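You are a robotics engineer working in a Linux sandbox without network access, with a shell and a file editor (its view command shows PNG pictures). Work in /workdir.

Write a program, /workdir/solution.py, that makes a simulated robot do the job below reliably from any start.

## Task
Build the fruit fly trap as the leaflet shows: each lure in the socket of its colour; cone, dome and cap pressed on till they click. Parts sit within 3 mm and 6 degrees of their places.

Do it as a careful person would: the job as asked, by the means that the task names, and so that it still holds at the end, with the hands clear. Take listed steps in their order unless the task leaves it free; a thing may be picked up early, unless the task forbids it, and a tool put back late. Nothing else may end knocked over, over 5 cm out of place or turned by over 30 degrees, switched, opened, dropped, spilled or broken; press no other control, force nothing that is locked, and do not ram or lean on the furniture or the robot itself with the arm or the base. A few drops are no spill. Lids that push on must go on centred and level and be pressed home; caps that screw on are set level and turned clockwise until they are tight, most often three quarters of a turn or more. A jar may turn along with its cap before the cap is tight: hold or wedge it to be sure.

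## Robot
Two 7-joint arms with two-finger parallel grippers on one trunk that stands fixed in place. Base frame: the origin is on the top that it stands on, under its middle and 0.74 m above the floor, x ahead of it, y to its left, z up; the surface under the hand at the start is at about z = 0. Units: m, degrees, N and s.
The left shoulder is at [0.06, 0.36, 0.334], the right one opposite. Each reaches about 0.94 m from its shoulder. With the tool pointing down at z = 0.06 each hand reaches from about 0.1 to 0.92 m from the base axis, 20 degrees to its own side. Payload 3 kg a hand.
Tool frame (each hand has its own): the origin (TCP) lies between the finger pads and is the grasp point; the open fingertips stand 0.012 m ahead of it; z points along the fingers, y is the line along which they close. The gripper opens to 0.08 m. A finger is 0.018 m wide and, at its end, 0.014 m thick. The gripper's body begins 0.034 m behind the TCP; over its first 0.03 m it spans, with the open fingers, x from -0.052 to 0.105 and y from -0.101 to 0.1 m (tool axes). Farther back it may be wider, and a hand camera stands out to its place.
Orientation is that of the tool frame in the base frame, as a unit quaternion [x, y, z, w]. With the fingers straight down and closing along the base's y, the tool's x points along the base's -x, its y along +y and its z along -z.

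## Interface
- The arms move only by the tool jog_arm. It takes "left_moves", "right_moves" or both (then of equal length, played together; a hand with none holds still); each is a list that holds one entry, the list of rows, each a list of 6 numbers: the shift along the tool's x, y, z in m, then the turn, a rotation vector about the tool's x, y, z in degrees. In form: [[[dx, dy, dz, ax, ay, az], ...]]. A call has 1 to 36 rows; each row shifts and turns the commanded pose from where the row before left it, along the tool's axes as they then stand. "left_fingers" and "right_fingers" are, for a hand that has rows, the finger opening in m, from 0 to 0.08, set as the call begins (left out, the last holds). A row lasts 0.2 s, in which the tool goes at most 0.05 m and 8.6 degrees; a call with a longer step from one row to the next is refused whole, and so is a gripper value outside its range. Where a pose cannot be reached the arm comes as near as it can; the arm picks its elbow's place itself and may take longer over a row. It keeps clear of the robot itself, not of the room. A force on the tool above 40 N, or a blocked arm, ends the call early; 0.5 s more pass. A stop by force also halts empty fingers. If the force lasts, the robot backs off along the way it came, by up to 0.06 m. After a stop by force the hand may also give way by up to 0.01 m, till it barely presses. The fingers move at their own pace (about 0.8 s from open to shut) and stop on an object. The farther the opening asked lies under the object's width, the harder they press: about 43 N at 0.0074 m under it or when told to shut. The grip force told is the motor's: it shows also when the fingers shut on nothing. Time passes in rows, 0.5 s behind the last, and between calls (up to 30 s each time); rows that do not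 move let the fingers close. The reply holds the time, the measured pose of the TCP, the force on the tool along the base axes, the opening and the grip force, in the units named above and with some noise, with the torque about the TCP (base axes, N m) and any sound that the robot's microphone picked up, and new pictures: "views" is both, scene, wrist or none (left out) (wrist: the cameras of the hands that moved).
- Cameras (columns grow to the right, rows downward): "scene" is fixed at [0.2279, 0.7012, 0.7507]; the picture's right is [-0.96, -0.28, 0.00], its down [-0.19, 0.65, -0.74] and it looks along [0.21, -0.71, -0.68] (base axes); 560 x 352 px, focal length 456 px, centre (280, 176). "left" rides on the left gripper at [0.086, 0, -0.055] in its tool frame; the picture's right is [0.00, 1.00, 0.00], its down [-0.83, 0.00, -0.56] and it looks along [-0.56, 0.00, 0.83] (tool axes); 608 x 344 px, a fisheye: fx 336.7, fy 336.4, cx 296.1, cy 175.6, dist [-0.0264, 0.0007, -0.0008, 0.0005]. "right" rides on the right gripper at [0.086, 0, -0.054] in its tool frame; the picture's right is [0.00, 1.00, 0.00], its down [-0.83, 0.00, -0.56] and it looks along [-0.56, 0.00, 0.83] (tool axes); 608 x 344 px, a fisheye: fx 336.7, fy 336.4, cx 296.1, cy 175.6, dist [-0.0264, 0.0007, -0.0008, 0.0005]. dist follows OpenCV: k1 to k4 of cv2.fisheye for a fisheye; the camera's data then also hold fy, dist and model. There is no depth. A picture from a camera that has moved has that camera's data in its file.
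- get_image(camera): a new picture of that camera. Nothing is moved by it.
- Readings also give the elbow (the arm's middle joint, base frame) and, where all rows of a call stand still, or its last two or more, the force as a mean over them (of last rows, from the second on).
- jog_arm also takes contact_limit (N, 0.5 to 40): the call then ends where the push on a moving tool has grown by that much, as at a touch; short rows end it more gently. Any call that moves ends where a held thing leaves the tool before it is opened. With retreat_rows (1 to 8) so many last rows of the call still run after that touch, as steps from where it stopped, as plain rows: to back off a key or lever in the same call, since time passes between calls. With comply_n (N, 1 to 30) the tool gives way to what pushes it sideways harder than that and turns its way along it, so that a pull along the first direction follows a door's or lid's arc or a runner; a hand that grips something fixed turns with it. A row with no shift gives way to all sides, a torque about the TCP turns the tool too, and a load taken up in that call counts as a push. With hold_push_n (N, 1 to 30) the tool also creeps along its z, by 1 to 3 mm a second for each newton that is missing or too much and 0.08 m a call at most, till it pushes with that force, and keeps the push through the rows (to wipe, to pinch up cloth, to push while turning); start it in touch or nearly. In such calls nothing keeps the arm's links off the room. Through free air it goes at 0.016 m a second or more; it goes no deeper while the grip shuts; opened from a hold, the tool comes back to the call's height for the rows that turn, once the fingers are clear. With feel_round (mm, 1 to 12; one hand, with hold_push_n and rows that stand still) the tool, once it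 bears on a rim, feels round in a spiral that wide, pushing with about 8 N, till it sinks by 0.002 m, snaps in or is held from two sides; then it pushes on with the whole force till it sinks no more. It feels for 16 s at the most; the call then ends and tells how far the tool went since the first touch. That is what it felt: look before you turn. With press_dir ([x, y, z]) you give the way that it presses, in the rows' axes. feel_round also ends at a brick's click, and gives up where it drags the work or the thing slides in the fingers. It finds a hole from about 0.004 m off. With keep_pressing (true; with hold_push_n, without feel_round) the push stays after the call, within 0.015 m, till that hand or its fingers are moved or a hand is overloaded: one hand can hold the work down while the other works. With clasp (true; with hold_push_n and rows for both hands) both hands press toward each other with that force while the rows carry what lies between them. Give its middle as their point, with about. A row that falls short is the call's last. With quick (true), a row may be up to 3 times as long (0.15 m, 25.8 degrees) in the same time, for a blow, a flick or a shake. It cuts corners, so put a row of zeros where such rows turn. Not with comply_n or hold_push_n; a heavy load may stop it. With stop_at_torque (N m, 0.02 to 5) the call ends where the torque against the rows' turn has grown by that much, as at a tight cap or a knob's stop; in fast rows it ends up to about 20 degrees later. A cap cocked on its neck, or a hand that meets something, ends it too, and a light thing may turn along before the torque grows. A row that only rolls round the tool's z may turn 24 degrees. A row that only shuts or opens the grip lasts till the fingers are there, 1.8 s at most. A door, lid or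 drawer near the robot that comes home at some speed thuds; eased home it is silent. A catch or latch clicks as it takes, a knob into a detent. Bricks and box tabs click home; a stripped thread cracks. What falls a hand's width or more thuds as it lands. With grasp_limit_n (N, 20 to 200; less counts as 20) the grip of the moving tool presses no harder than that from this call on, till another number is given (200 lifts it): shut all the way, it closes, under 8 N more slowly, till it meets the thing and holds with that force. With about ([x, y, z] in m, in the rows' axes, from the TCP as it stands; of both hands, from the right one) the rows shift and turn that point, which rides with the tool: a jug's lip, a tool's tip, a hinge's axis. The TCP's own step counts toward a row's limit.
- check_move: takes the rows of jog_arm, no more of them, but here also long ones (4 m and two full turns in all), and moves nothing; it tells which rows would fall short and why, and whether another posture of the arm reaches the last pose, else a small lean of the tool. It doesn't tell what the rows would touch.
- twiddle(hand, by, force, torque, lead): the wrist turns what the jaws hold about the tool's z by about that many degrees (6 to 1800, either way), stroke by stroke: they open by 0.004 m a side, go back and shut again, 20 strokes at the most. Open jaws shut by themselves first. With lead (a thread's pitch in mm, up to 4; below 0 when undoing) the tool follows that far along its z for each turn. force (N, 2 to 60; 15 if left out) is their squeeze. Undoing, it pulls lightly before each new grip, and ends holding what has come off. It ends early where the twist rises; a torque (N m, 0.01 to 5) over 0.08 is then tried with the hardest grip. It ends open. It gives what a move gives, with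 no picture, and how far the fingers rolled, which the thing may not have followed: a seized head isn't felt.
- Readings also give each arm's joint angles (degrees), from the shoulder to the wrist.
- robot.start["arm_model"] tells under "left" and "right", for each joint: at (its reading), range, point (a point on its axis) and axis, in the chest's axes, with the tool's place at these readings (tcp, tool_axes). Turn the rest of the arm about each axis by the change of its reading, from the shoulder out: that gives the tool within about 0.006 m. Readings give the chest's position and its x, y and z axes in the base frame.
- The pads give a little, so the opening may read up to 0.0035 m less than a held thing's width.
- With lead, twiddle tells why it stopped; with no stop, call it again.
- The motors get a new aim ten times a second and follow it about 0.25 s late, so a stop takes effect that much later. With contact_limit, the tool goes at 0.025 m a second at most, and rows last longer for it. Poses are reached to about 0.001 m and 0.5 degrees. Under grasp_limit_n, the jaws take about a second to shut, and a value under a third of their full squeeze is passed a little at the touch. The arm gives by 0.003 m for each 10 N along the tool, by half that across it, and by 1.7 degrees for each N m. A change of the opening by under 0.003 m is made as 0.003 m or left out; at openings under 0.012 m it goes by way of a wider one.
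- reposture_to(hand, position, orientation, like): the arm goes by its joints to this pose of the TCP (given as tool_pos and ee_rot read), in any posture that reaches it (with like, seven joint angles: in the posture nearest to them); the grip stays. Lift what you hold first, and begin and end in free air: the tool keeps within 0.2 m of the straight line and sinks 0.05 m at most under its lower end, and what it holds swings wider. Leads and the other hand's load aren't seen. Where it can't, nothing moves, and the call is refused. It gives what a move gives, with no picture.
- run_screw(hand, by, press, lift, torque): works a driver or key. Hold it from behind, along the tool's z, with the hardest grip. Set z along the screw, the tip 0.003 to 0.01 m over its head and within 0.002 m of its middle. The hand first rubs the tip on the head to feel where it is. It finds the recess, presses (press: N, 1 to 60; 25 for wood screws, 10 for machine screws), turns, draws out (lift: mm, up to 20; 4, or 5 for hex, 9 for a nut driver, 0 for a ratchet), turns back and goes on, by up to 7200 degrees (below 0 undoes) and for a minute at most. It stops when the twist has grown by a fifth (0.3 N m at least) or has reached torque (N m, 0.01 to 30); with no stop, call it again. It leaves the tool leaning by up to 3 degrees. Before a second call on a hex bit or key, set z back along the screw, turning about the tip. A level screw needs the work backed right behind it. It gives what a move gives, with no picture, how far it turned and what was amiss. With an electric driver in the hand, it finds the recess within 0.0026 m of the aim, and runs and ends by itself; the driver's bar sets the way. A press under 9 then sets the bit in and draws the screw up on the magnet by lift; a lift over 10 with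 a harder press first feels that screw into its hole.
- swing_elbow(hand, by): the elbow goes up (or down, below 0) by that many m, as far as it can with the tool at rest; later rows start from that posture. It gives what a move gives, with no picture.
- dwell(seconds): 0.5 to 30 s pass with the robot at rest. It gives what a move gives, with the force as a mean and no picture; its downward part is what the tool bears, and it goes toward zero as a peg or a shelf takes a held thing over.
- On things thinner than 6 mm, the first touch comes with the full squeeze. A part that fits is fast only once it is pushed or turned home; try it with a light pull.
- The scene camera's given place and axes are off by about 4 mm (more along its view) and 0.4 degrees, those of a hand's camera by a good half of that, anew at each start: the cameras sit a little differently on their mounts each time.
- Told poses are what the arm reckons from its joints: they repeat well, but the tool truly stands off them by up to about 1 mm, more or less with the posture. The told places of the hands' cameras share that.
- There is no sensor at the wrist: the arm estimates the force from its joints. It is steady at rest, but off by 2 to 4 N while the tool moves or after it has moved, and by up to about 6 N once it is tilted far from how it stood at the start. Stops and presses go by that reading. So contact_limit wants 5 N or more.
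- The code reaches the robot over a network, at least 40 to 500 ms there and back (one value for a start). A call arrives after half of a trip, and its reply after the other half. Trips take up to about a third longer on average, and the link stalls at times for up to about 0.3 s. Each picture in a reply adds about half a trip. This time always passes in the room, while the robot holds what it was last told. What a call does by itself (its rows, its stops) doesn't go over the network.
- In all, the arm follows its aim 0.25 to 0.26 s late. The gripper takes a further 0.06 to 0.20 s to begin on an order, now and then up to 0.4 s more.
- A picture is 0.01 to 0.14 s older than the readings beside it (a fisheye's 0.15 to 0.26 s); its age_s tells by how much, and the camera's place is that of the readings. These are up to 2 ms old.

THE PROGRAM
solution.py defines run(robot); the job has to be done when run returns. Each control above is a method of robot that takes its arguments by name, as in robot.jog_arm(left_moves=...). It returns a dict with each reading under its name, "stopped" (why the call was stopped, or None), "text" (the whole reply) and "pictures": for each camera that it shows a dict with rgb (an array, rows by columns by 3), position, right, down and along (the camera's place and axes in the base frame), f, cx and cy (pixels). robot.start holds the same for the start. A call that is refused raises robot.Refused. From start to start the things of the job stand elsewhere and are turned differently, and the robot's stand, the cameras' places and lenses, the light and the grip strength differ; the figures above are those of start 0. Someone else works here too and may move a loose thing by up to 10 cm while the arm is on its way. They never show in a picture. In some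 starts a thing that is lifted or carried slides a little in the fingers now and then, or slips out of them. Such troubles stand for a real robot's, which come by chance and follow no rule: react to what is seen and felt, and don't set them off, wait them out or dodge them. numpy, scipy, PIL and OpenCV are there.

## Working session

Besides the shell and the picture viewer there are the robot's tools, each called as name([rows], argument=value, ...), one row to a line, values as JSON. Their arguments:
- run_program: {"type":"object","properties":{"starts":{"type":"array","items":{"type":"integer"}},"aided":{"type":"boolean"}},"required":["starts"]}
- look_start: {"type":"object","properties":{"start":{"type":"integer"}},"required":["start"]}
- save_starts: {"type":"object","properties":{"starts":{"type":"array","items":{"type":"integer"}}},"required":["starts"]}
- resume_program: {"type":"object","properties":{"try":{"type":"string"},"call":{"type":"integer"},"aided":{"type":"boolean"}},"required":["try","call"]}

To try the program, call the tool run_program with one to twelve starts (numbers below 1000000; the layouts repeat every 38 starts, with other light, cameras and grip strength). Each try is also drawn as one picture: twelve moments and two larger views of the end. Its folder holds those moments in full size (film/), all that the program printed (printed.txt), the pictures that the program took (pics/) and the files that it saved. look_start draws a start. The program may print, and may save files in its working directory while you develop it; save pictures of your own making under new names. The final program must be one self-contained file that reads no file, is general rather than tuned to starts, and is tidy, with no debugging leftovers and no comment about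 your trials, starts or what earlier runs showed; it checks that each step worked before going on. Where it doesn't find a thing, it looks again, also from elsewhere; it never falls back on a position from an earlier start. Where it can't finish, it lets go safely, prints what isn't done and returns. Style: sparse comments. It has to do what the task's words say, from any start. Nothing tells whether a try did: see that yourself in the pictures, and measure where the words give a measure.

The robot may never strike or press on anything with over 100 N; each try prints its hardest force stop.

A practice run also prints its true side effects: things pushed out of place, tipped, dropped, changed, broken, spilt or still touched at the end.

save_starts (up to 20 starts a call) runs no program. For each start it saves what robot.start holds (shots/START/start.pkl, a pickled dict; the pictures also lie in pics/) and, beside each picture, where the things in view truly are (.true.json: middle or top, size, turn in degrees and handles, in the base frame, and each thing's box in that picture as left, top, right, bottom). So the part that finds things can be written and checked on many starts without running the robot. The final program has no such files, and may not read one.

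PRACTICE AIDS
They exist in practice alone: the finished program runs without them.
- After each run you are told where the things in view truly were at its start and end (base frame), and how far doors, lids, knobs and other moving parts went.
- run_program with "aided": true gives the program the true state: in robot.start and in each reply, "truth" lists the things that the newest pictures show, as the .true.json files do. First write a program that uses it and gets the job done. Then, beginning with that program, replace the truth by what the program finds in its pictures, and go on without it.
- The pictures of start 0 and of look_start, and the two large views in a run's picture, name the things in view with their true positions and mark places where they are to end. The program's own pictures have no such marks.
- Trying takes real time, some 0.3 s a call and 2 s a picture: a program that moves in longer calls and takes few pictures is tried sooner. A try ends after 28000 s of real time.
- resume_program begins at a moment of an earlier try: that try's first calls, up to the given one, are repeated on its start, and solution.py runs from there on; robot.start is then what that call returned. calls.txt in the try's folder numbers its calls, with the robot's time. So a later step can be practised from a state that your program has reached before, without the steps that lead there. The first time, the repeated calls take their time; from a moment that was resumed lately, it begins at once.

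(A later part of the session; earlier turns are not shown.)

```bash
cd /workdir; cat src/e_view.py src/f_fit.py
```

```text
# ---------------------------------------------------------------- pictures

WOOD = np.array([130.0, 90.0, 60.0])
# Red and blue (as shares, less the green share) and log brightness against the table: mean, spread.
SHADES = {
    "wood": ((.137, -.102, -.1), (.024, .022, .6)),
    "yellow": ((.16, -.31, -.2), (.05, .06, .7)),
    "black": ((.04, -.025, -1.0), (.025, .025, .4)),
    "pale": ((.046, -.038, .4), (.026, .024, .4)),
    "green": ((-.18, -.2, -.5), (.07, .06, .8)),
    "pink": ((.22, .015, 0), (.035, .03, .6)),
    "red": ((.48, -.058, -.5), (.09, .035, .6)),
    "blue": ((-.07, .18, -.45), (.04, .06, .6)),
}
MAP_STEPS = 2048
NEUTRAL = ("black", "pale", "other")
IN_SHADOW = {"black": "dark", "red": "reddish"}  # wider colours, for following a contour
CIRCLE = np.array([(np.cos(a), np.sin(a), 0) for a in np.linspace(0, 2 * np.pi, 16, endpoint=False)])
CORNERS = np.array([(x, y, z) for x in (-1, 0, 1) for y in np.linspace(-1, 1, 5) for z in (-1, 0, 1)])


def shades(rgb):
    total = rgb.sum(-1) + 12
    return np.stack([(rgb[..., 0] - rgb[..., 1]) / total, (rgb[..., 2] - rgb[..., 1]) / total,
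                     np.log(total / (WOOD.sum() + 12))], -1)


def balanced(rgb):
    """The picture scaled so that the table has its standard colour."""
    pixels = rgb[::4, ::4].reshape(-1, 3)
    tint = shades(pixels)[:, :2]
    centre = np.array(SHADES["wood"][0][:2])
    for reach in (.06, .04, .025, .025):
        wood = norm(tint - centre) < reach
        if wood.mean() < .02:
            return rgb
        centre = np.median(tint[wood], 0)
    return rgb * (WOOD / np.median(pixels[wood], 0)).astype(np.float32)


def colour_maps(rgb):
    """How much each pixel is of each colour, and the channels in which the bowl's rings stand out."""
    shade = shades(rgb).astype(np.float32)
    likeness = {colour: (1 + (((shade - np.float32(mean)) / np.float32(spread)) ** 2).sum(-1) / 6) ** -4.5
                for colour, (mean, spread) in SHADES.items()}
    total = sum(likeness.values()) + 3e-4
    maps = {colour: like / total for colour, like in likeness.items()}
    red, green, blue = cv2.split(rgb)
    return {**maps, "other": 1 - maps["wood"], "light": shade[..., 2], "tone": np.log(rgb + 40),
            "dark": np.maximum(np.clip(-1.5 - 2 * shade[..., 2], 0, 1), maps["black"]),
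            "reddish": maps["red"] + maps["pink"],
            RIM: (green - .42 * red - .58 * blue) / 6,
            BOWL: (green - blue) / 40, RED: (red - green) / 55, BLUE: (blue - red) / 45, WHITE: blue / 80}


def box_points(centre, half, R):
    return centre + (CORNERS * half) @ R.T


def part_points(name, pose):
    """Convex clouds that together wrap a part."""
    ring = CIRCLE @ frame_about(pose.axis).T
    return [np.vstack([pose.at(bottom) + outer * ring, pose.at(top) + outer * ring])
            for _, outer, bottom, top in BULK[name]]


def finger_points(p, R, opening):
    tip = [(x, y, z) for x in (-.0095, .0095) for y in (-.0005, .016) for z in (.0125, -.007)]
    stem = [(x, y, z) for x in (-.011, .011) for y, z in ((.008, -.006), (.016, -.002), (.029, -.024), (.008, -.04),
                                                          (.029, -.04))]
    return [p + ((np.array(cloud) + [0, opening / 2, 0]) * [1, side, 1]) @ R.T
            for cloud in (tip, stem) for side in (-1, 1)]


def sample(image, uv, order):
    places = uv.reshape(-1, uv.shape[-2], 2).astype(np.float32)
    return cv2.remap(image, places, None, order, borderMode=cv2.BORDER_REPLICATE).reshape(uv.shape[:-1] + image.shape[2:])


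class View:
    """One picture from a hand's camera, sorted into colours."""

    def __init__(self, picture, mount, spheres, fingers):
        axes = np.column_stack([picture[key] for key in ("right", "down", "along")])
        self.told = np.array(picture["position"]), Rotation.from_matrix(axes).as_matrix()
        self.mount = mount
        self.remount()
        self.focal, self.centre = np.array([picture["f"], picture["fy"]]), np.array([picture["cx"], picture["cy"]])
        self.lens = np.r_[picture["dist"][::-1], 1]
        rgb = balanced(cv2.GaussianBlur(picture["rgb"].astype(np.float32), (0, 0), .7))
        self.size = np.array(rgb.shape[1::-1])
        self.maps = {key: (np.clip(image, -15, 15) * MAP_STEPS).astype(np.int16) for key, image in colour_maps(rgb).items()}
        self.depth = np.full(rgb.shape[:2], 9, np.float32)
        self.draw(fingers)
        self.depth[self.depth < 8] = 0
        centres, radii = spheres
        across = [CIRCLE @ frame_about(ray).T for ray in unit(centres - self.p)]
        self.draw([c + (r + .008) * ring for c, r, ring in zip(centres, radii, across)]
                  + [box_points(centre, half + .006, R) for centre, half, R in FIXED_BOXES])
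        self.robot_depth = self.depth.copy()

    def remount(self):
        p, R = self.told
        self.p, self.R = p + R @ self.mount[:3], R @ Rotation.from_rotvec(self.mount[3:]).as_matrix()

    def project(self, X):
        c = (X - self.p) @ self.R
        side = np.maximum(np.hypot(c[..., 0], c[..., 1]), 1e-9)
        angle = np.minimum(np.arctan2(side, c[..., 2]), 1.6)
        radius = angle * np.polyval(self.lens, angle ** 2)
        return c[..., :2] * (radius / side)[..., None] * self.focal + self.centre

    def draw(self, clouds):
        for cloud in clouds:
            if ((cloud - self.p) @ self.R[:, 2]).min() < .01:
                continue
            hull = cv2.convexHull(self.project(cloud).round().astype(np.int32))
            layer = cv2.fillConvexPoly(np.full_like(self.depth, 9), hull, float(norm(cloud.mean(0) - self.p)))
            np.minimum(self.depth, layer, out=self.depth)

    def shade(self, clouds):
        """Marks what these things, and the robot, hide."""
        self.remount()
        self.depth = self.robot_depth.copy()
        self.draw(clouds)

    def read(self, key, uv):
        return sample(self.maps[key], uv, cv2.INTER_LINEAR) / MAP_STEPS

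    def find(self, X, colour):
        """Pixels of the points X, and whether the picture can tell their colour."""
        uv = self.project(X)
        distance = norm(X - self.p)
        clear = sample(self.depth, uv, cv2.INTER_NEAREST) > (8 if colour in NEUTRAL else distance - .01)
        return uv, clear & (distance < .8) & ((uv > 1) & (uv < self.size - 2)).all(-1)


def vote(views, colour, X):
    """Mean of a map at the points X over the views that show them."""
    total, count = np.zeros(X.shape[:-1]), 0.3
    for view in views:
        uv, clear = view.find(X, colour)
        total += clear * view.read(colour, uv)
        count = count + clear
    return total / count


# ---------------------------------------------------------------- fitting parts to pictures

SOCKET_RING = (.01015, .0232)
BOWL_RIM = (.0608, .0467)
MOUNT_PLAY = np.array([.0015, .0015, .002, .003, .003, .003])
# The twists (shift, turn), each one spread long, by which a fit may move a part.
ON_TABLE = np.diag([.01, .01, 0, 0, 0, .2])
JUST_GRASPED = np.diag([.002, .002, 0, .02, .02, .02])
IN_SEAT = np.diag([.0007, .0007, .005, 0, 0, 0])
ANYWHERE = np.diag([.005, .005, .005, .1, .1, .1])


def silhouette(name, pose, eye):
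    """Points on the part's outer contour as seen from the eye, and the way out of it at each."""
    frame, outline = frame_about(pose.axis), OUTLINE[name]
    c = frame.T @ (eye - pose.foot)
    off_axis = max(np.hypot(c[0], c[1]), 1e-6)
    corners = np.vstack([outline[0] * [0, 1], outline, outline[-1] * [0, 1]])
    sides = np.diff(corners, axis=0)
    normals = unit(sides[:, ::-1] * [1, -1])
    gap = .0015 + outline[:, 0].max() / 25
    around = np.linspace(-np.pi, np.pi, int(2 * np.pi * outline[:, 0].max() / gap), endpoint=False)
    bias = dot(normals, [0, c[2]] - corners[:-1])
    facing = normals[:, :1] * off_axis * np.cos(around) + bias[:, None] > 0
    rims, steps = np.nonzero(facing[:-1] != facing[1:])
    marks = [(*outline[i], around[j], 0, 0, 1, *(normals[i] + normals[i + 1]))
             for i, j in zip(rims, steps) if j % round(outline[:, 0].max() / outline[i, 0]) == 0]
    for i in range(1, len(outline)):
        if abs(bias[i]) < abs(normals[i, 0]) * off_axis:
            angle, count = np.arccos(-bias[i] / (normals[i, 0] * off_axis)), int(norm(sides[i]) / gap)
            marks += [(*(corners[i] + sides[i] * (k + .5) / count), sign * angle, *sides[i], 0, *normals[i])
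                      for k in range(count) for sign in (-1, 1)]
    r, z, angle, along_r, along_z, along_rim, out_r, out_z = np.array(marks).T[..., None]
    angle = angle + np.arctan2(c[1], c[0])
    radial = np.hstack([np.cos(angle), np.sin(angle), 0 * angle])
    X = r * radial + z * UP
    ray = unit(X - c)
    out = unit(np.cross(ray, along_r * radial + along_z * UP + along_rim * np.cross(UP, radial)))
    out *= np.sign(dot(out, out_r * radial + out_z * UP))[:, None]
    line = (X + .0004 * out)[:, None] + ray[:, None] * (np.linspace(-1, 1, 61) ** 3 * 2 * outline.max())[:, None]
    outer = (norm(line[..., :2]) > np.interp(line[..., 2], outline[:, 1], outline[:, 0], 0, 0)).all(1)
    return pose.foot + X[outer] @ frame.T, out[outer] @ frame.T


def ring_points(centre, axis, radius, eye):
    angle = np.linspace(0, 2 * np.pi, 30 + int(radius * 700), endpoint=False)
    radial = np.column_stack([np.cos(angle), np.sin(angle), 0 * angle]) @ frame_about(axis).T
    X = centre + radius * radial
    return X, unit(np.cross(X - eye, np.cross(axis, radial)))


def shifted(rows, by):
    return np.take(rows, np.clip(np.arange(rows.shape[1]) + by, 0, rows.shape[1] - 1), 1)


def search_lines(view, X, out, colour, reach, ring_width=None):
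    """Looks across the contour (or ring) at each point: pixels to the match, whether it shows, whether found."""
    pixel = norm(X - view.p) / view.focal[0]
    steps = np.arange(-reach - 5, reach + 6)
    uv, clear = view.find(X[:, None] + (pixel[:, None] * steps)[..., None] * out[:, None],
                          colour if ring_width is None else None)
    value = view.read(IN_SHADOW.get(colour, colour), uv)
    if ring_width is None:
        fall = sum(shifted(value, -k) - shifted(value, k) for k in (2, 3, 4)) / 3
        rgb = view.read("tone", uv)
        peak = norm(shifted(rgb, 1) - shifted(rgb, -1))
        strength = np.minimum(fall, 1)
    else:
        half = int(np.clip(np.median(ring_width / pixel) * .6 + 2, 2, 6))
        peak = gaussian_filter1d(value, half * .45, axis=1)
        strength = value - np.maximum(shifted(value, half), shifted(value, -half))
    usable = clear & shifted(clear, 2) & shifted(clear, -2) & (np.abs(steps) <= reach)
    merit = usable * (strength > .25) * np.sqrt(np.abs(strength)) * np.abs(peak) / (1 + (steps / reach) ** 2)
    rows, best = np.arange(len(X)), np.clip(merit.argmax(1), 1, len(steps) - 2)
    before, top, after = (peak[rows, best + k] for k in (-1, 0, 1))
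    fine = np.clip((after - before) / (2 * np.maximum(2 * top - before - after, 1e-6)), -1, 1)
    return steps[best] + fine, usable[:, reach + 5], merit[rows, best] > 0


def match(view, name, pose, reach):
    """Model points, their normals, the pixels to their match, whether they have one, and how much they count."""
    features = [] if name == RIM else [(*silhouette(name, pose, view.p), COLOUR[name], None)]
    if name == BOWL and reach < 8:
        features += [(*ring_points(socket(pose, lure) + SOCKET_RING[1] * pose.axis, pose.axis, SOCKET_RING[0], view.p),
                      lure, .003) for lure in LURES]
    if name in (BOWL, TRAP) and reach < 8 or name == RIM:
        features.append((*ring_points(pose.at(BOWL_RIM[1]), pose.axis, BOWL_RIM[0], view.p),
                         BOWL if name == BOWL else RIM, .0025))
    found = []
    for X, out, colour, ring_width in features:
        offset, shows, hit = search_lines(view, X, out, colour, reach, ring_width)
        counts = np.where(shows, 1.0, .1) if len(found) == 0 else shows * hit * 1.0
        found.append((X, out, offset, shows & hit, counts))
    return [np.concatenate(column) for column in zip(*found)]


@dataclass
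class Fit:
    pose: Pose
    score: float  # share of the visible contour that the pictures bear out


def moved(pose, twist, pivot):
    R = Rotation.from_rotvec(twist[3:]).as_matrix()
    return Pose(pivot + twist[:3] + R @ (pose.foot - pivot), R @ pose.axis, pose.yaw + np.degrees(twist[5]))


def pull_on(view, name, pose, pivot, reach):
    """Weighted equations for a twist of the part and of the camera, and the quality of each match."""
    X, out, offset, hit, counts = match(view, name, pose, reach)
    scale = (view.focal[0] / norm(X - view.p))[:, None]
    part = np.hstack([out, np.cross(X - pivot, out)]) * scale
    camera = -np.hstack([out @ view.R, np.cross(X - view.p, out) @ view.R]) * scale
    weight = hit / (1 + (offset / (reach / 4)) ** 2) / 1.5
    return part * weight[:, None], camera * weight[:, None], offset * weight, np.column_stack(
        [hit / (1 + (offset / 2) ** 2), counts])


def refine(views, name, start, freedom=ON_TABLE, pivot=None, reaches=(14, 10, 7, 5, 4, 4)):
    """Moves the part until its contour lies on the edges in the pictures."""
    pivot = middle(name, start) if pivot is None else pivot
    pose, amount, quality = start, np.zeros(6), []
    for reach in reaches:
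        J, _, miss, quality = map(np.concatenate, zip(*(pull_on(view, name, pose, pivot, reach) for view in views)))
        J = J @ freedom.T
        amount += np.linalg.solve(J.T @ J + np.eye(6), J.T @ miss - amount)
        pose = moved(start, amount @ freedom, pivot)
    borne_out, points = quality.sum(0)
    return Fit(pose, borne_out / (points + 5))


def refine_held(view, name, pose, p, R):
    """Where the part is in the fingers at p, R: as it was grasped, slid along its axis or tipped as well."""
    closing, across = R[:, 1], np.cross(R[:, 1], pose.axis)
    best = Fit(pose, .25)
    for side, slide, tip, doubt in ((.0004, .0002, .03, 0), (.0004, .005, .03, .12), (.002, .005, .15, .22)):
        freedom = block_diag([side * across, .001 * closing, slide * pose.axis], [tip * closing, .01 * across, 0 * UP])
        fit = refine([view], name, pose, freedom, p, (30, 20, 14, 10, 7, 5, 4) if doubt else (8, 6, 4, 4))
        best = max(best, replace(fit, score=fit.score - doubt), key=lambda f: f.score)
    return best


def calibrate(views, parts, shade, rounds=4):
    """Finds how the cameras sit on their mounts, from several views of the same parts."""
    mounts = list({id(view.mount): view.mount for view in views}.values())
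    spread = np.concatenate([np.diag(ON_TABLE)] * len(parts) + [MOUNT_PLAY] * len(mounts))
    for reach in np.linspace(8, 4, rounds).astype(int):
        H, g = np.eye(len(spread)), -np.r_[np.zeros(6 * len(parts)), np.concatenate([m / MOUNT_PLAY for m in mounts])]
        for i, (name, pose) in enumerate(parts.items()):
            for view in shade(views, name):
                part, camera, miss, _ = pull_on(view, name, pose, middle(name, pose), reach)
                j = len(parts) + [mount is view.mount for mount in mounts].index(True)
                slots = np.r_[6 * i:6 * i + 6, 6 * j:6 * j + 6]
                J = np.hstack([part, camera]) * spread[slots]
                H[np.ix_(slots, slots)] += J.T @ J
                g[slots] += J.T @ miss
        steps = (np.linalg.solve(H, g) * spread).reshape(-1, 6)
        for (name, pose), step in zip(list(parts.items()), steps):
            parts[name] = moved(pose, step, middle(name, pose))
        for mount, step in zip(mounts, steps[len(parts):]):
            mount += step
    return parts


# ---------------------------------------------------------------- searching

TABLE = (-.12, .74, -.8, .84)
LEAFLET_HALF_WIDTH, LEAFLET_LEAN, RACK_HEIGHT = .21, 35, .024


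def grid(area, step, height=0.0):
    x, y = np.meshgrid(np.arange(area[0], area[1], step), np.arange(area[2], area[3], step), indexing="ij")
    return np.stack([x, y, np.full_like(x, height)], -1)


def square(spot, reach):
    return spot[0] - reach, spot[0] + reach, spot[1] - reach, spot[1] + reach


def peaks(points, score, apart, least, most):
    found, score = [], score.copy()
    while len(found) < most and score.max() > least:
        found.append(points[np.unravel_index(score.argmax(), score.shape)])
        score[norm(points - found[-1]) < apart] = 0
    return found


def best_views(views, spot, most=5):
    showing = [view for view in views if view.find((spot + .02 * CIRCLE[::4])[None], None)[1].any()]
    return sorted(showing, key=lambda view: norm(view.p - spot))[:most]


def core_points(name, pose):
    outline = OUTLINE[name]
    heights = np.linspace(.1, .9, 4) * outline[-1, 1]
    ring = CIRCLE[::4] @ frame_about(pose.axis).T
    return np.vstack([pose.at(z) + .75 * np.interp(z, outline[:, 1], outline[:, 0]) * ring for z in heights])


def bowl_turn(views, bowl):
    yaws = np.arange(0, 360, 5.0)
    rings = {lure: np.array([socket(replace(bowl, yaw=yaw), lure) for yaw in yaws])[:, None]
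             + SOCKET_RING[0] * CIRCLE + SOCKET_RING[1] * UP for lure in LURES}
    return yaws[sum(vote(views, COLOUR[lure], rings[lure]).mean(1) for lure in LURES).argmax()]


def seek(views, name, area=TABLE):
    """The best fit of the part anywhere in the area, in any way that it can rest."""
    radius, height = OUTLINE[name].max(0)
    step = max(.004, radius / 5)
    points = grid(area, step, min(radius, height / 2))
    votes = vote(views, COLOUR[name], points)
    blobs = gaussian_filter(votes, .5 * radius / step) - gaussian_filter(votes, 2 * radius / step + 2)
    blobs *= np.minimum(1, gaussian_filter(vote(views, "wood", points), 2 * radius / step + 2) / .35) ** 2
    best = Fit(resting(name, (0, 0)), 0.0)
    for spot in peaks(points, blobs, 2 * radius + .02, max(.1, blobs.max() * .4), 4):
        near, guesses = best_views(views, spot), []
        if not near:
            continue
        shifts = grid(square((0, 0), .025 + height / (1 + len(near))), step * .8).reshape(-1, 3)
        for lean in LEANS[name]:
            for heading in np.arange(0, 360, 22.5) if lean % 180 else [0]:
                pose = resting(name, spot, lean, heading)
                cover = vote(near, COLOUR[name], core_points(name, pose) + shifts[:, None]).mean(1)
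                pose.foot += shifts[cover > cover.max() - .02].mean(0)
                guesses.append((cover.max() + (lean == 0), pose))
        for _, pose in sorted(guesses, key=lambda guess: -guess[0])[:6]:
            if name == BOWL:
                pose = refine(near, name, pose, reaches=(24, 16, 10, 8)).pose
                pose.yaw = bowl_turn(near, pose)
            fit = refine(near, name, pose)
            best = max(best, fit, key=lambda f: f.score + .03 * f.pose.axis[2])
        if best.score > .75:
            break
    return best


def find_leaflet(views):
    """Boxes for the leaflet's stand, found by its pale foot edge and the bare table before and beside it."""
    step = .005
    points = grid(TABLE, step, .004)
    pale, wood = vote(views, "pale", points) ** 3, vote(views, "wood", points)
    offsets = grid(square((0, 0), .2501), step)
    best = (0.0, None, None)
    for heading in np.arange(-45, 46, 1.5):
        back, along, _ = np.moveaxis(offsets @ turn(UP, heading), -1, 0)
        width = np.abs(along) - LEAFLET_HALF_WIDTH
        strips = [(pale, (back > 0) & (back < .025) & (width < 0)), (wood, (back < 0) & (back > -.025) & (width < 0)),
                  (1 - pale, (back > 0) & (back < .015) & (width > 0) & (width < .025))]
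        score = np.prod([cv2.filter2D(votes, -1, strip / strip.sum()) for votes, strip in strips], 0)
        spot = np.unravel_index(score.argmax(), score.shape)
        best = max(best, (score[spot], points[spot] * [1, 1, 0], heading), key=lambda b: b[0])
    score, foot, heading = best
    if score < .1:
        return []
    flat = turn(UP, heading)
    face = flat @ turn([0, 1, 0], LEAFLET_LEAN)
    return [box(foot + face @ [.012, 0, .161], [.015, LEAFLET_HALF_WIDTH + .004, .166], face),
            box(foot + flat @ [.1, 0, 0], [.1, LEAFLET_HALF_WIDTH + .006, .004], flat),
            box(foot + flat @ [.15, 0, .045], [.05, LEAFLET_HALF_WIDTH + .004, .045], flat),
            box(foot + flat @ [.175, 0, .11], [.025, LEAFLET_HALF_WIDTH + .004, .11], flat)]


def find_racks(views, parts):
    """Boxes for the wooden blocks on the table: a dark hole in a top that is lighter than the table."""
    step = .003
    points = grid((.05, .7, -.7, .75), step, RACK_HEIGHT)
    light, wood = (vote(views, colour, points) for colour in ("light", "wood"))
    offsets = grid(square((0, 0), .0361), step)
    radius, forward = norm(offsets), np.abs(offsets[..., 0])
    hole, top, table = radius < .006, (radius > .0125) & (radius < .019), (forward > .027) & (radius < .036)
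    hole, top, table, wooden = (cv2.filter2D(votes, -1, zone / zone.sum())
                                for votes, zone in ((light, hole), (light, top), (light, table), (wood, top)))
    score = np.minimum((top - hole) / 3, top - table) * (wooden > .7)
    for name, pose in parts.items():
        score[norm((points - middle(name, pose))[..., :2]) < OUTLINE[name][:, 0].max() + .012] = 0
    return [box(spot * [1, 1, .5], half) for spot in peaks(points, score, .035, .1, 6)
            for half in ([.023, .026, RACK_HEIGHT / 2 + .002], [.013, .045, .002])]
```

```bash
cd /workdir; cat src/g_arms.py src/h_bench.py src/i_job.py
```

```text
# ---------------------------------------------------------------- the robot

FEET = np.array([(*SHOULDER[:2] * MIRROR[hand][:2], z, r) for hand in HANDS for z, r in ((.03, .074), (.1, .062))]
                + [(0, 0, z, .05) for z in (.03, .07)] + [(*POST.at(t), .02) for t in np.arange(0, .5, .025)])
GIVE = 0.0003  # m that the arm yields for each N along the tool


def other(hand):
    return HANDS[hand == "left"]


class Arms:
    """The robot's controls in terms of base-frame poses."""

    def __init__(self, robot):
        self.robot, self.reading = robot, robot.start
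        self.mounts = {hand: np.zeros(6) for hand in HANDS}
        self.sounds = []

    def note(self, reading):
        self.reading = reading
        self.sounds += [line for line in reading["text"].splitlines() if line.startswith("heard")]
        return bool(reading["stopped"]) or "out of reach" in reading["text"]

    def posture(self, hand):
        return np.radians(READING_SIGN * np.array(self.reading[hand + "_joint angles"]) + READING_ZERO)

    def pose(self, hand):
        return np.array(self.reading[hand + "_tool_pos"]), Rotation.from_quat(self.reading[hand + "_ee_rot"]).as_matrix()

    def opening(self, hand):
        return self.reading[hand + "_grip_width"]

    def force(self, hand):
        return np.array(self.reading.get(hand + "_mean force", self.reading[hand + "_ft_force"]))

    def jog(self, hand, shift=np.zeros(3), R=None, step=.025, rest=0, fingers=None, **options):
        """Moves the tool straight by the shift while it turns to R; tells whether it was stopped early."""
        start = self.pose(hand)[1]
        twist = np.zeros(3) if R is None else Rotation.from_matrix(start.T @ R).as_rotvec()
        count = min(36 - rest, int(np.ceil(max(norm(shift) / step, np.degrees(norm(twist)) / 5))))
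        rows = [np.r_[shift @ start @ Rotation.from_rotvec(twist * i / count).as_matrix(), np.degrees(twist)] / count
                for i in range(count)] + [np.zeros(6)] * max(rest, count == 0)
        if fingers is not None:
            options[hand + "_fingers"] = float(np.clip(fingers, 0, .08))
        return self.note(self.robot.jog_arm(**{hand + "_moves": [np.array(rows).tolist()]}, **options))

    def move(self, hand, p, R=None, **options):
        return self.jog(hand, p - self.pose(hand)[0], R, **options)

    def can_reach(self, hand, *poses):
        """Whether the arm can go straight from pose to pose."""
        poses = [self.pose(hand), *poses]
        rows = [[*(p - start) @ axes, *Rotation.from_matrix(axes.T @ R).as_rotvec(degrees=True)]
                for (start, axes), (p, R) in zip(poses, poses[1:])]
        return "fall short" not in self.robot.check_move(**{hand + "_moves": [np.array(rows).tolist()]})["text"]

    def hop(self, hand, q, splits=2):
        """Goes to the posture by the joints, in shorter steps if need be; tells whether it got there."""
        (p,), (R,) = tool_pose(hand, q)
        try:
            return not self.note(self.robot.reposture_to(
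                hand=hand, position=p.tolist(), orientation=Rotation.from_matrix(R).as_quat().tolist(),
                like=((np.degrees(q) - READING_ZERO) * READING_SIGN).tolist()))
        except self.robot.Refused:
            steps = np.linspace(self.posture(hand), q, 4)[1:]
            return splits > 0 and all(self.hop(hand, step, splits - 1) for step in steps)

    def look(self, hand, **options):
        self.jog(hand, rest=2, views="wrist", **options)
        centres, radii = robot_spheres(other(hand), self.posture(other(hand)), .08)
        own = LINK_OF <= 4
        spheres = (np.vstack([centres, link_centres(hand, self.posture(hand))[0][own], FEET[:, :3]]),
                   np.r_[radii, LINK_BALLS[own, 3], FEET[:, 3]])
        return View(self.reading["pictures"][hand], self.mounts[hand], spheres,
                    finger_points(*self.pose(hand), self.opening(hand)))


# ---------------------------------------------------------------- what is on the table

ORDER = (CONE, *LURES, DOME, CAGE, WICK, CAP)
CLEAR_FIT, FAIR_FIT = 0.6, 0.45
# Until the table has been seen, all that may stand on it.
UNSEEN = [box([.62, 0, .13], [.22, .8, .14]), box([.4, 0, .06], [.5, .8, .06])]


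class Bench:
    """Where the parts are, kept up to date from the pictures."""

    def __init__(self):
        self.loose, self.seated, self.boxes, self.leaflet = {}, [], UNSEEN, []

    def base(self):
        return TRAP if DOME in self.seated else BOWL

    def seat(self, name):
        return seat_of(name, self.loose[self.base()])

    def mark_seated(self, name):
        self.loose.pop(name, None)
        self.seated.append(name)
        if name == DOME:
            self.loose[TRAP] = self.loose.pop(BOWL)

    def things(self, *without):
        showing = [name for name in self.seated if DOME not in self.seated or SEAT[name] > SEAT[DOME]]
        things = {**self.loose, **{name: self.seat(name) for name in showing}}
        return {name: pose for name, pose in things.items() if name not in without}

    def shade(self, views, name, held=()):
        """Marks in the views what other things hide."""
        things = [*self.things(name).items(), *held]
        clouds = [box_points(*b) for b in self.leaflet] + [cloud for thing in things for cloud in part_points(*thing)]
        for view in views:
            view.shade(clouds)
        return views

    def nearest(self, views, name):
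        return self.shade(best_views(views, middle(name, self.loose[name]), 8), name)

    def survey(self, views):
        """Finds all that stands on the table, and how the cameras sit."""
        self.leaflet = find_leaflet(views)
        for names, rounds in (((BOWL, DOME, CAP, CAGE, WICK, RED, BLUE), 4), ((CONE, WHITE), 2)):
            for name in names:
                fit = seek(self.shade(views, name), name)
                if fit.score > .3:
                    self.loose[name] = fit.pose
            calibrate(views, self.loose, self.nearest, rounds)
        self.boxes = self.leaflet + find_racks(self.shade(views, None), self.loose)
        for name in list(self.loose):
            if refine(self.nearest(views, name), name, self.loose[name], reaches=(4,)).score < FAIR_FIT:
                del self.loose[name]

    def confirm(self, name, views, held=()):
        """Finds the part again at or near its last place; tells whether it was found."""
        last, veiled = self.loose[name], DOME in dict(held)
        self.shade(views, name, () if veiled else held)
        fit = refine(views, RIM if veiled else name, last)
        if fit.score < CLEAR_FIT:
            found = seek(self.shade(views, name, held), name, square(middle(name, last), .14))
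            if found.score > fit.score + .1:
                fit = found
        if fit.score < FAIR_FIT:
            return False
        self.loose[name] = fit.pose
        return True

    def sits(self, name, views):
        """Whether the views show the part down in its seat."""
        seat, (radius, height) = self.seat(name), OUTLINE[name][-1]
        for view in views:
            view.shade([])
        fit = refine(views, name, seat, IN_SEAT, reaches=(10, 7, 5, 4))
        if fit.score > FAIR_FIT:
            return norm(fit.pose.foot - seat.foot) < .004
        return vote(views, COLOUR[name], (seat.at(height) + .8 * radius * CIRCLE)[None]).mean() > .4

    def follow_others(self, view, name):
        """Notices other parts in the view that are no longer where they were."""
        for part, pose in list(self.loose.items()):
            X = core_points(part, pose)[None]
            if part != name and self.shade([view], part)[0].find(X, COLOUR[part])[1].mean() > .9:
                if vote([view], "wood", X).mean() > .5:
                    found = seek([view], part, square(middle(part, pose), .14))
                    if found.score > CLEAR_FIT:
                        self.loose[part] = found.pose


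# ---------------------------------------------------------------- the job

# Tool poses (x, y, yaw, pitch) from which the right hand sees its half of the table.
SURVEY = [(.30, -.16, -70, -10), (.30, -.56, -60, -12), (.37, -.36, 0, -8), (.32, -.06, 0, -8),
          (.36, -.1, 170, -10), (.40, -.36, -170, -10), (.34, -.56, 130, -10)]
SURVEY_HEIGHT = 0.34
CLICKING = (CONE, DOME, CAP)
LET_GO = {**dict.fromkeys(ORDER, 0.0), CAGE: .0075, WICK: .0105}  # how far above its seat the fingers leave a part
CAUGHT = {**dict.fromkeys(ORDER, .009), CONE: .006, DOME: .0055, CAP: .012, CAGE: .02, WICK: .02}  # stopped higher, it is on an edge
PROBES = [np.zeros(3)] + [radius * turn(UP, angle)[:, 0]
                          for radius, step in ((.0015, 60), (.003, 30)) for angle in range(0, 360, step)]
TOUCH = 7  # N
LURE_HEAD = 0.0152  # a narrower grip is on a lure's shaft


class Stuck(Exception):
    """The job cannot be finished."""


class Setback(Exception):
    """A step went wrong and has to be planned anew."""


class Job:
    def __init__(self, robot):
        self.arms, self.bench, self.rng = Arms(robot), Bench(), np.random.default_rng(0)
        self.hand = None  # the hand at work; the other one is parked
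        self.name, self.grip = None, None  # what it holds, and how
        self.shunned = {hand: [] for hand in HANDS}

    # Moving about

    def obstacles(self, hand, *without, parked=False):
        posture = PARKED if parked else self.arms.posture(other(hand))
        return Obstacles(self.bench.things(*without), self.bench.boxes, robot_spheres(other(hand), posture, .08),
                         self.shunned[hand])

    def load(self):
        return load_spheres(self.name, self.grip.held) if self.grip else None

    def held(self):
        return self.grip.held.into_base(*self.arms.pose(self.hand))

    def check_hold(self):
        if self.grip and abs(self.arms.opening(self.hand) - self.grip.width) > .006:
            self.grip = None
            raise Setback(f"the {self.name} left the fingers")

    def travel(self, goal, hand=None):
        hand, barred = hand or self.hand, []
        for _ in range(6):
            start = self.arms.posture(hand)
            route = find_route(hand, self.obstacles(hand), start, goal, self.arms.opening(hand), self.load(),
                               self.rng, barred)
            for q in route or []:
                arrived = self.arms.hop(hand, q)
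                if not arrived and self.grip:
                    self.arms.jog(hand, rest=4)
                self.check_hold()
                if not arrived:
                    barred.append((start, q))
                    break
                start = q
            else:
                if route:
                    return
        raise Setback(f"the {hand} arm found no way")

    def use(self, hand):
        if self.hand not in (hand, None):
            self.travel(PARKED)
        self.hand = hand

    # Looking

    def view_from(self, p, R):
        near = self.arms.posture(self.hand)[None]
        obstacles = self.obstacles(self.hand)
        (q,), (cost,) = best_postures(self.hand, obstacles, p[None], R[None], near, load=self.load())
        if cost > 25 or obstacles.hand_gap(p[None], R[None], .08, self.load())[0] < .02:
            return []
        self.travel(q)
        return [self.arms.look(self.hand)]

    def sweep(self, hand, twist=0):
        self.use(hand)
        side = MIRROR[hand][1]
        return [view for x, y, yaw, pitch in SURVEY for view in self.view_from(
            np.array([x, y * side, SURVEY_HEIGHT]), hand_down(yaw * side + twist, pitch))]

    def survey(self):
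        for hand in HANDS:
            self.arms.jog(hand, max(0, SURVEY_HEIGHT + .02 - self.arms.pose(hand)[0][2]) * UP, step=.04)
        self.travel(PARKED, "right")
        self.bench.survey(self.sweep("left") + self.sweep("right"))

    def search(self, name, spot=None):
        """Looks for a part from around the spot, then all over the table."""
        def found():
            fit = seek(self.bench.shade(views, name), name)
            if fit.score > CLEAR_FIT:
                self.bench.loose[name] = fit.pose
            return fit.score > CLEAR_FIT

        views = []
        if spot is not None:
            p = np.array([np.clip(spot[0], .27, .45), np.clip(spot[1], -.55, .55), .27])
            for yaw in (90, 0, -90, 180):
                views += self.view_from(p, hand_down(yaw, -12))
                if len(views) > 1 and found():
                    return
        for twist in (0, 45, -45):
            for hand in (self.hand,) if self.grip else (self.hand, other(self.hand)):
                views += self.sweep(hand, twist)
                if found():
                    return
        raise Stuck(f"the {name} is nowhere to be seen")

    def sight(self, name, view):
        """Updates a part's place from the view, or searches for it; tells whether it was where it should be."""
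        last = self.bench.loose[name]
        if not self.bench.confirm(name, [view], [(self.name, self.held())] if self.grip else []):
            self.search(name, last.foot)
            return False
        pose = self.bench.loose[name]
        return norm(pose.foot - last.foot) < .008 and angle_between(pose.axis, last.axis) < 10

    def check_grip(self):
        """Measures how the held part sits in the fingers; returns the view."""
        view = self.arms.look(self.hand)
        self.check_hold()
        view.shade([])
        tool = self.arms.pose(self.hand)
        self.grip.held = refine_held(view, self.name, self.held(), *tool).pose.into_tool(*tool)
        return view

    # Handling

    def pick(self, name, take):
        self.use(take.hand)
        hand, arms, grip = self.hand, self.arms, take.grip
        self.travel(take.behind)
        view = arms.look(hand, fingers=grip.width + PICK_MARGIN)
        if not self.sight(name, view):
            return False
        self.bench.follow_others(view, name)
        p, R = grip.tool_near(self.bench.loose[name], take.R)
        depths = [p - short * R[:, 2] for short in ((0, .004, .008) if abs(grip.held.axis[2]) < .9 else (0,))]
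        goal = next((at for at in depths if arms.can_reach(hand, (at, R), (at + LIFT * UP, R))), None)
        if (goal is None or arms.move(hand, p - .04 * R[:, 2], R)
                or arms.move(hand, goal, step=.005, contact_limit=TOUCH + 1)):
            self.shunned[hand].append((p, R))
            arms.move(hand, p - HOVER * R[:, 2])
            raise Setback(f"the hand did not get down to the {name}")
        arms.jog(hand, rest=5, fingers=0, grasp_limit_n=25 if name == WICK else 200)
        view, pose = arms.look(hand), self.bench.loose[name]
        if abs(arms.opening(hand) - grip.width) > .005:
            self.let_go(grip.width + PICK_MARGIN)
            raise Setback(f"the fingers missed the {name}")
        if name in LURES and pose.axis[2] < .5 and arms.opening(hand) < LURE_HEAD < grip.width - .001:
            self.bench.loose[name] = Pose(pose.at(OUTLINE[name][-1, 1]), -pose.axis)
            self.let_go(grip.width + PICK_MARGIN)
            raise Setback(f"the {name} lies the other way round")
        view.shade([])
        pose = refine([view], name, self.bench.loose.pop(name), JUST_GRASPED, pose.foot, (10, 7, 5, 4, 4)).pose
        self.name, self.grip = name, Grip(pose.into_tool(*arms.pose(hand)), arms.opening(hand))
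        arms.jog(hand, LIFT * UP, step=.015)
        self.check_hold()
        return True

    def let_go(self, opening):
        self.grip = None
        self.arms.jog(self.hand, rest=3, fingers=opening)
        self.arms.jog(self.hand, -HOVER * self.arms.pose(self.hand)[1][:, 2], step=.015)

    def way_to(self, poses, height, margin):
        way, = reaches(self.hand, self.obstacles(self.hand), [self.grip], poses, height, margin,
                       near=self.arms.posture(self.hand))
        return way

    def line_up(self, pose):
        self.arms.move(self.hand, *self.grip.tool_near(pose, self.arms.pose(self.hand)[1]), step=.015)

    def steer(self, foot, step=.005):
        """Moves the held part's foot there unless it touches something; tells whether it did."""
        return self.arms.jog(self.hand, foot - self.held().foot, step=step, rest=2, contact_limit=TOUCH)

    def set_down(self, pose):
        name = self.name
        way = self.way_to([raised(pose, .004)], LIFT / 2, RELEASE_MARGIN)
        if way.hand is None:
            raise Setback(f"the hand cannot set the {name} down there")
        self.travel(way.above)
        self.check_grip()
        self.line_up(raised(pose, .012))
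        self.steer(pose.foot - .002 * UP, .0015)
        self.check_hold()
        self.bench.loose[name] = pose
        self.let_go(self.grip.width + PICK_MARGIN)
        self.sight(name, self.arms.look(self.hand))

    def put_away(self):
        """Leaves the held part on a free spot of the table."""
        spots = sorted(free_spots(self.obstacles(self.hand), self.name), key=lambda spot: norm(spot - self.held().foot))
        for lean, _ in sorted(SET_DOWN[self.name], key=lambda option: option[1]):
            for spot in spots:
                way = self.way_to(table_poses(self.name, spot, lean), LIFT, PICK_MARGIN)
                if way.hand:
                    return self.set_down(way.pose)
        raise Stuck(f"there is no room to set the {self.name} down")

    # Fitting a part

    def over_seat(self, height):
        return raised(self.bench.seat(self.name), height - SEAT[self.name])

    def above_seat(self):
        return self.held().foot[2] - SEAT[self.name]

    def aim(self):
        """Brings the held part right over its seat, by sight of both."""
        name, arms = self.name, self.arms
        for _ in range(5):
            seat = self.over_seat(SEAT[name] + LET_GO[name] + .004)
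            way = self.way_to([seat], OVER[name] - SEAT[name], RELEASE_MARGIN)
            if way.hand is None:
                raise Setback(f"the hand cannot bring the {name} to its seat")
            self.travel(way.above)
            before = self.held()
            if self.sight(self.bench.base(), self.check_grip()) and norm(self.held().foot - before.foot) < .005:
                down = self.grip.tool_near(self.over_seat(SEAT[name]), arms.pose(self.hand)[1])
                if arms.can_reach(self.hand, down):
                    return self.line_up(self.over_seat(OVER[name]))
                self.shunned[self.hand].append(down)
        raise Setback(f"the {name} could not be lined up with its seat")

    def probe(self, offset):
        """Lowers the part gently, a little off the aim; tells whether it got past the mouth of its seat."""
        name = self.name
        for gap in (.01, .006, .003):
            self.steer(self.over_seat(MOUTH[name] + gap).foot + offset)
        self.steer(self.over_seat(SEAT[name] + LET_GO[name]).foot + offset, .002)
        self.check_hold()
        if self.above_seat() < CAUGHT[name]:
            return True
        self.arms.jog(self.hand, max(.004, MOUTH[name] + .01 - self.held().foot[2]) * UP, step=.005)
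        return False

    def clicked(self):
        return any("snap" in sound or "click" in sound for sound in self.arms.sounds)

    def press(self, idle):
        """Pushes harder step by step until the part clicks or is down; tells whether it may be let go."""
        name, arms = self.name, self.arms
        for _ in range(28):
            home = self.clicked() if name in CLICKING else self.above_seat() < LET_GO[name] + .0015
            if home or arms.force(self.hand)[2] - idle > (35 if name in CLICKING else 12) or self.above_seat() < -.004:
                break
            if arms.jog(self.hand, -.0015 * UP, rest=2):
                break
        arms.jog(self.hand, max(0, arms.force(self.hand)[2] - idle) * GIVE * UP, rest=2)
        self.check_hold()
        return name not in CLICKING or self.clicked()

    def insert(self):
        name, arms, bench = self.name, self.arms, self.bench
        for count in (1, 7, len(PROBES)):
            self.aim()
            arms.sounds.clear()
            idle = arms.force(self.hand)[2]
            if any(self.probe(offset) for offset in PROBES[:count]) and self.press(idle):
                break
            arms.jog(self.hand, (OVER[name] - self.held().foot[2]) * UP, step=.01)
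        else:
            self.shunned[self.hand].append(self.grip.tool_near(bench.seat(name), arms.pose(self.hand)[1]))
            raise Setback(f"the {name} did not go home")
        bench.mark_seated(name)
        self.let_go(self.grip.width + RELEASE_MARGIN)
        view = arms.look(self.hand)
        self.sight(bench.base(), view)
        if name not in CLICKING and not bench.sits(name, [view]):
            bench.seated.remove(name)
            raise Setback(f"the {name} does not sit in its place")

    def advance(self, name):
        """Takes the part one step closer to its seat."""
        bench = self.bench
        if self.grip:
            self.put_away()
        for needed in (bench.base(), name):
            if needed not in bench.loose:
                self.search(needed, self.arms.pose(self.hand)[0])
        obstacles = {hand: self.obstacles(hand, name, parked=True) for hand in HANDS}
        seat = raised(bench.seat(name), LET_GO[name] + .004)
        cost, take, leave = plan_move(name, bench.loose[name], seat, OVER[name] - SEAT[name], obstacles)
        if not np.isfinite(cost):
            raise Stuck(f"no hand can get at the {name}")
        if self.pick(name, take):
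            self.set_down(leave.pose) if leave else self.insert()

    def build(self):
        self.survey()
        for name in ORDER:
            for _ in range(12):
                try:
                    self.advance(name)
                except Setback as setback:
                    print(f"Trying again: {setback}.")
                if name in self.bench.seated:
                    break
            else:
                raise Stuck(f"the {name} could not be fitted")

    def finish(self):
        """Sets down what is still held and takes the hand away."""
        with suppress(Setback, Stuck):
            if self.grip:
                self.put_away()
        if self.grip:
            self.steer(self.held().foot * [1, 1, 0])
            self.let_go(self.grip.width + PICK_MARGIN)
        with suppress(Setback):
            self.travel(PARKED, self.hand or "right")


def run(robot):
    job = Job(robot)
    try:
        job.build()
    except (Setback, Stuck) as reason:
        missing = [name for name in ORDER if name not in job.bench.seated]
        print(f"Not fitted: {', '.join(missing)}, because {reason}.")
    job.finish()
```

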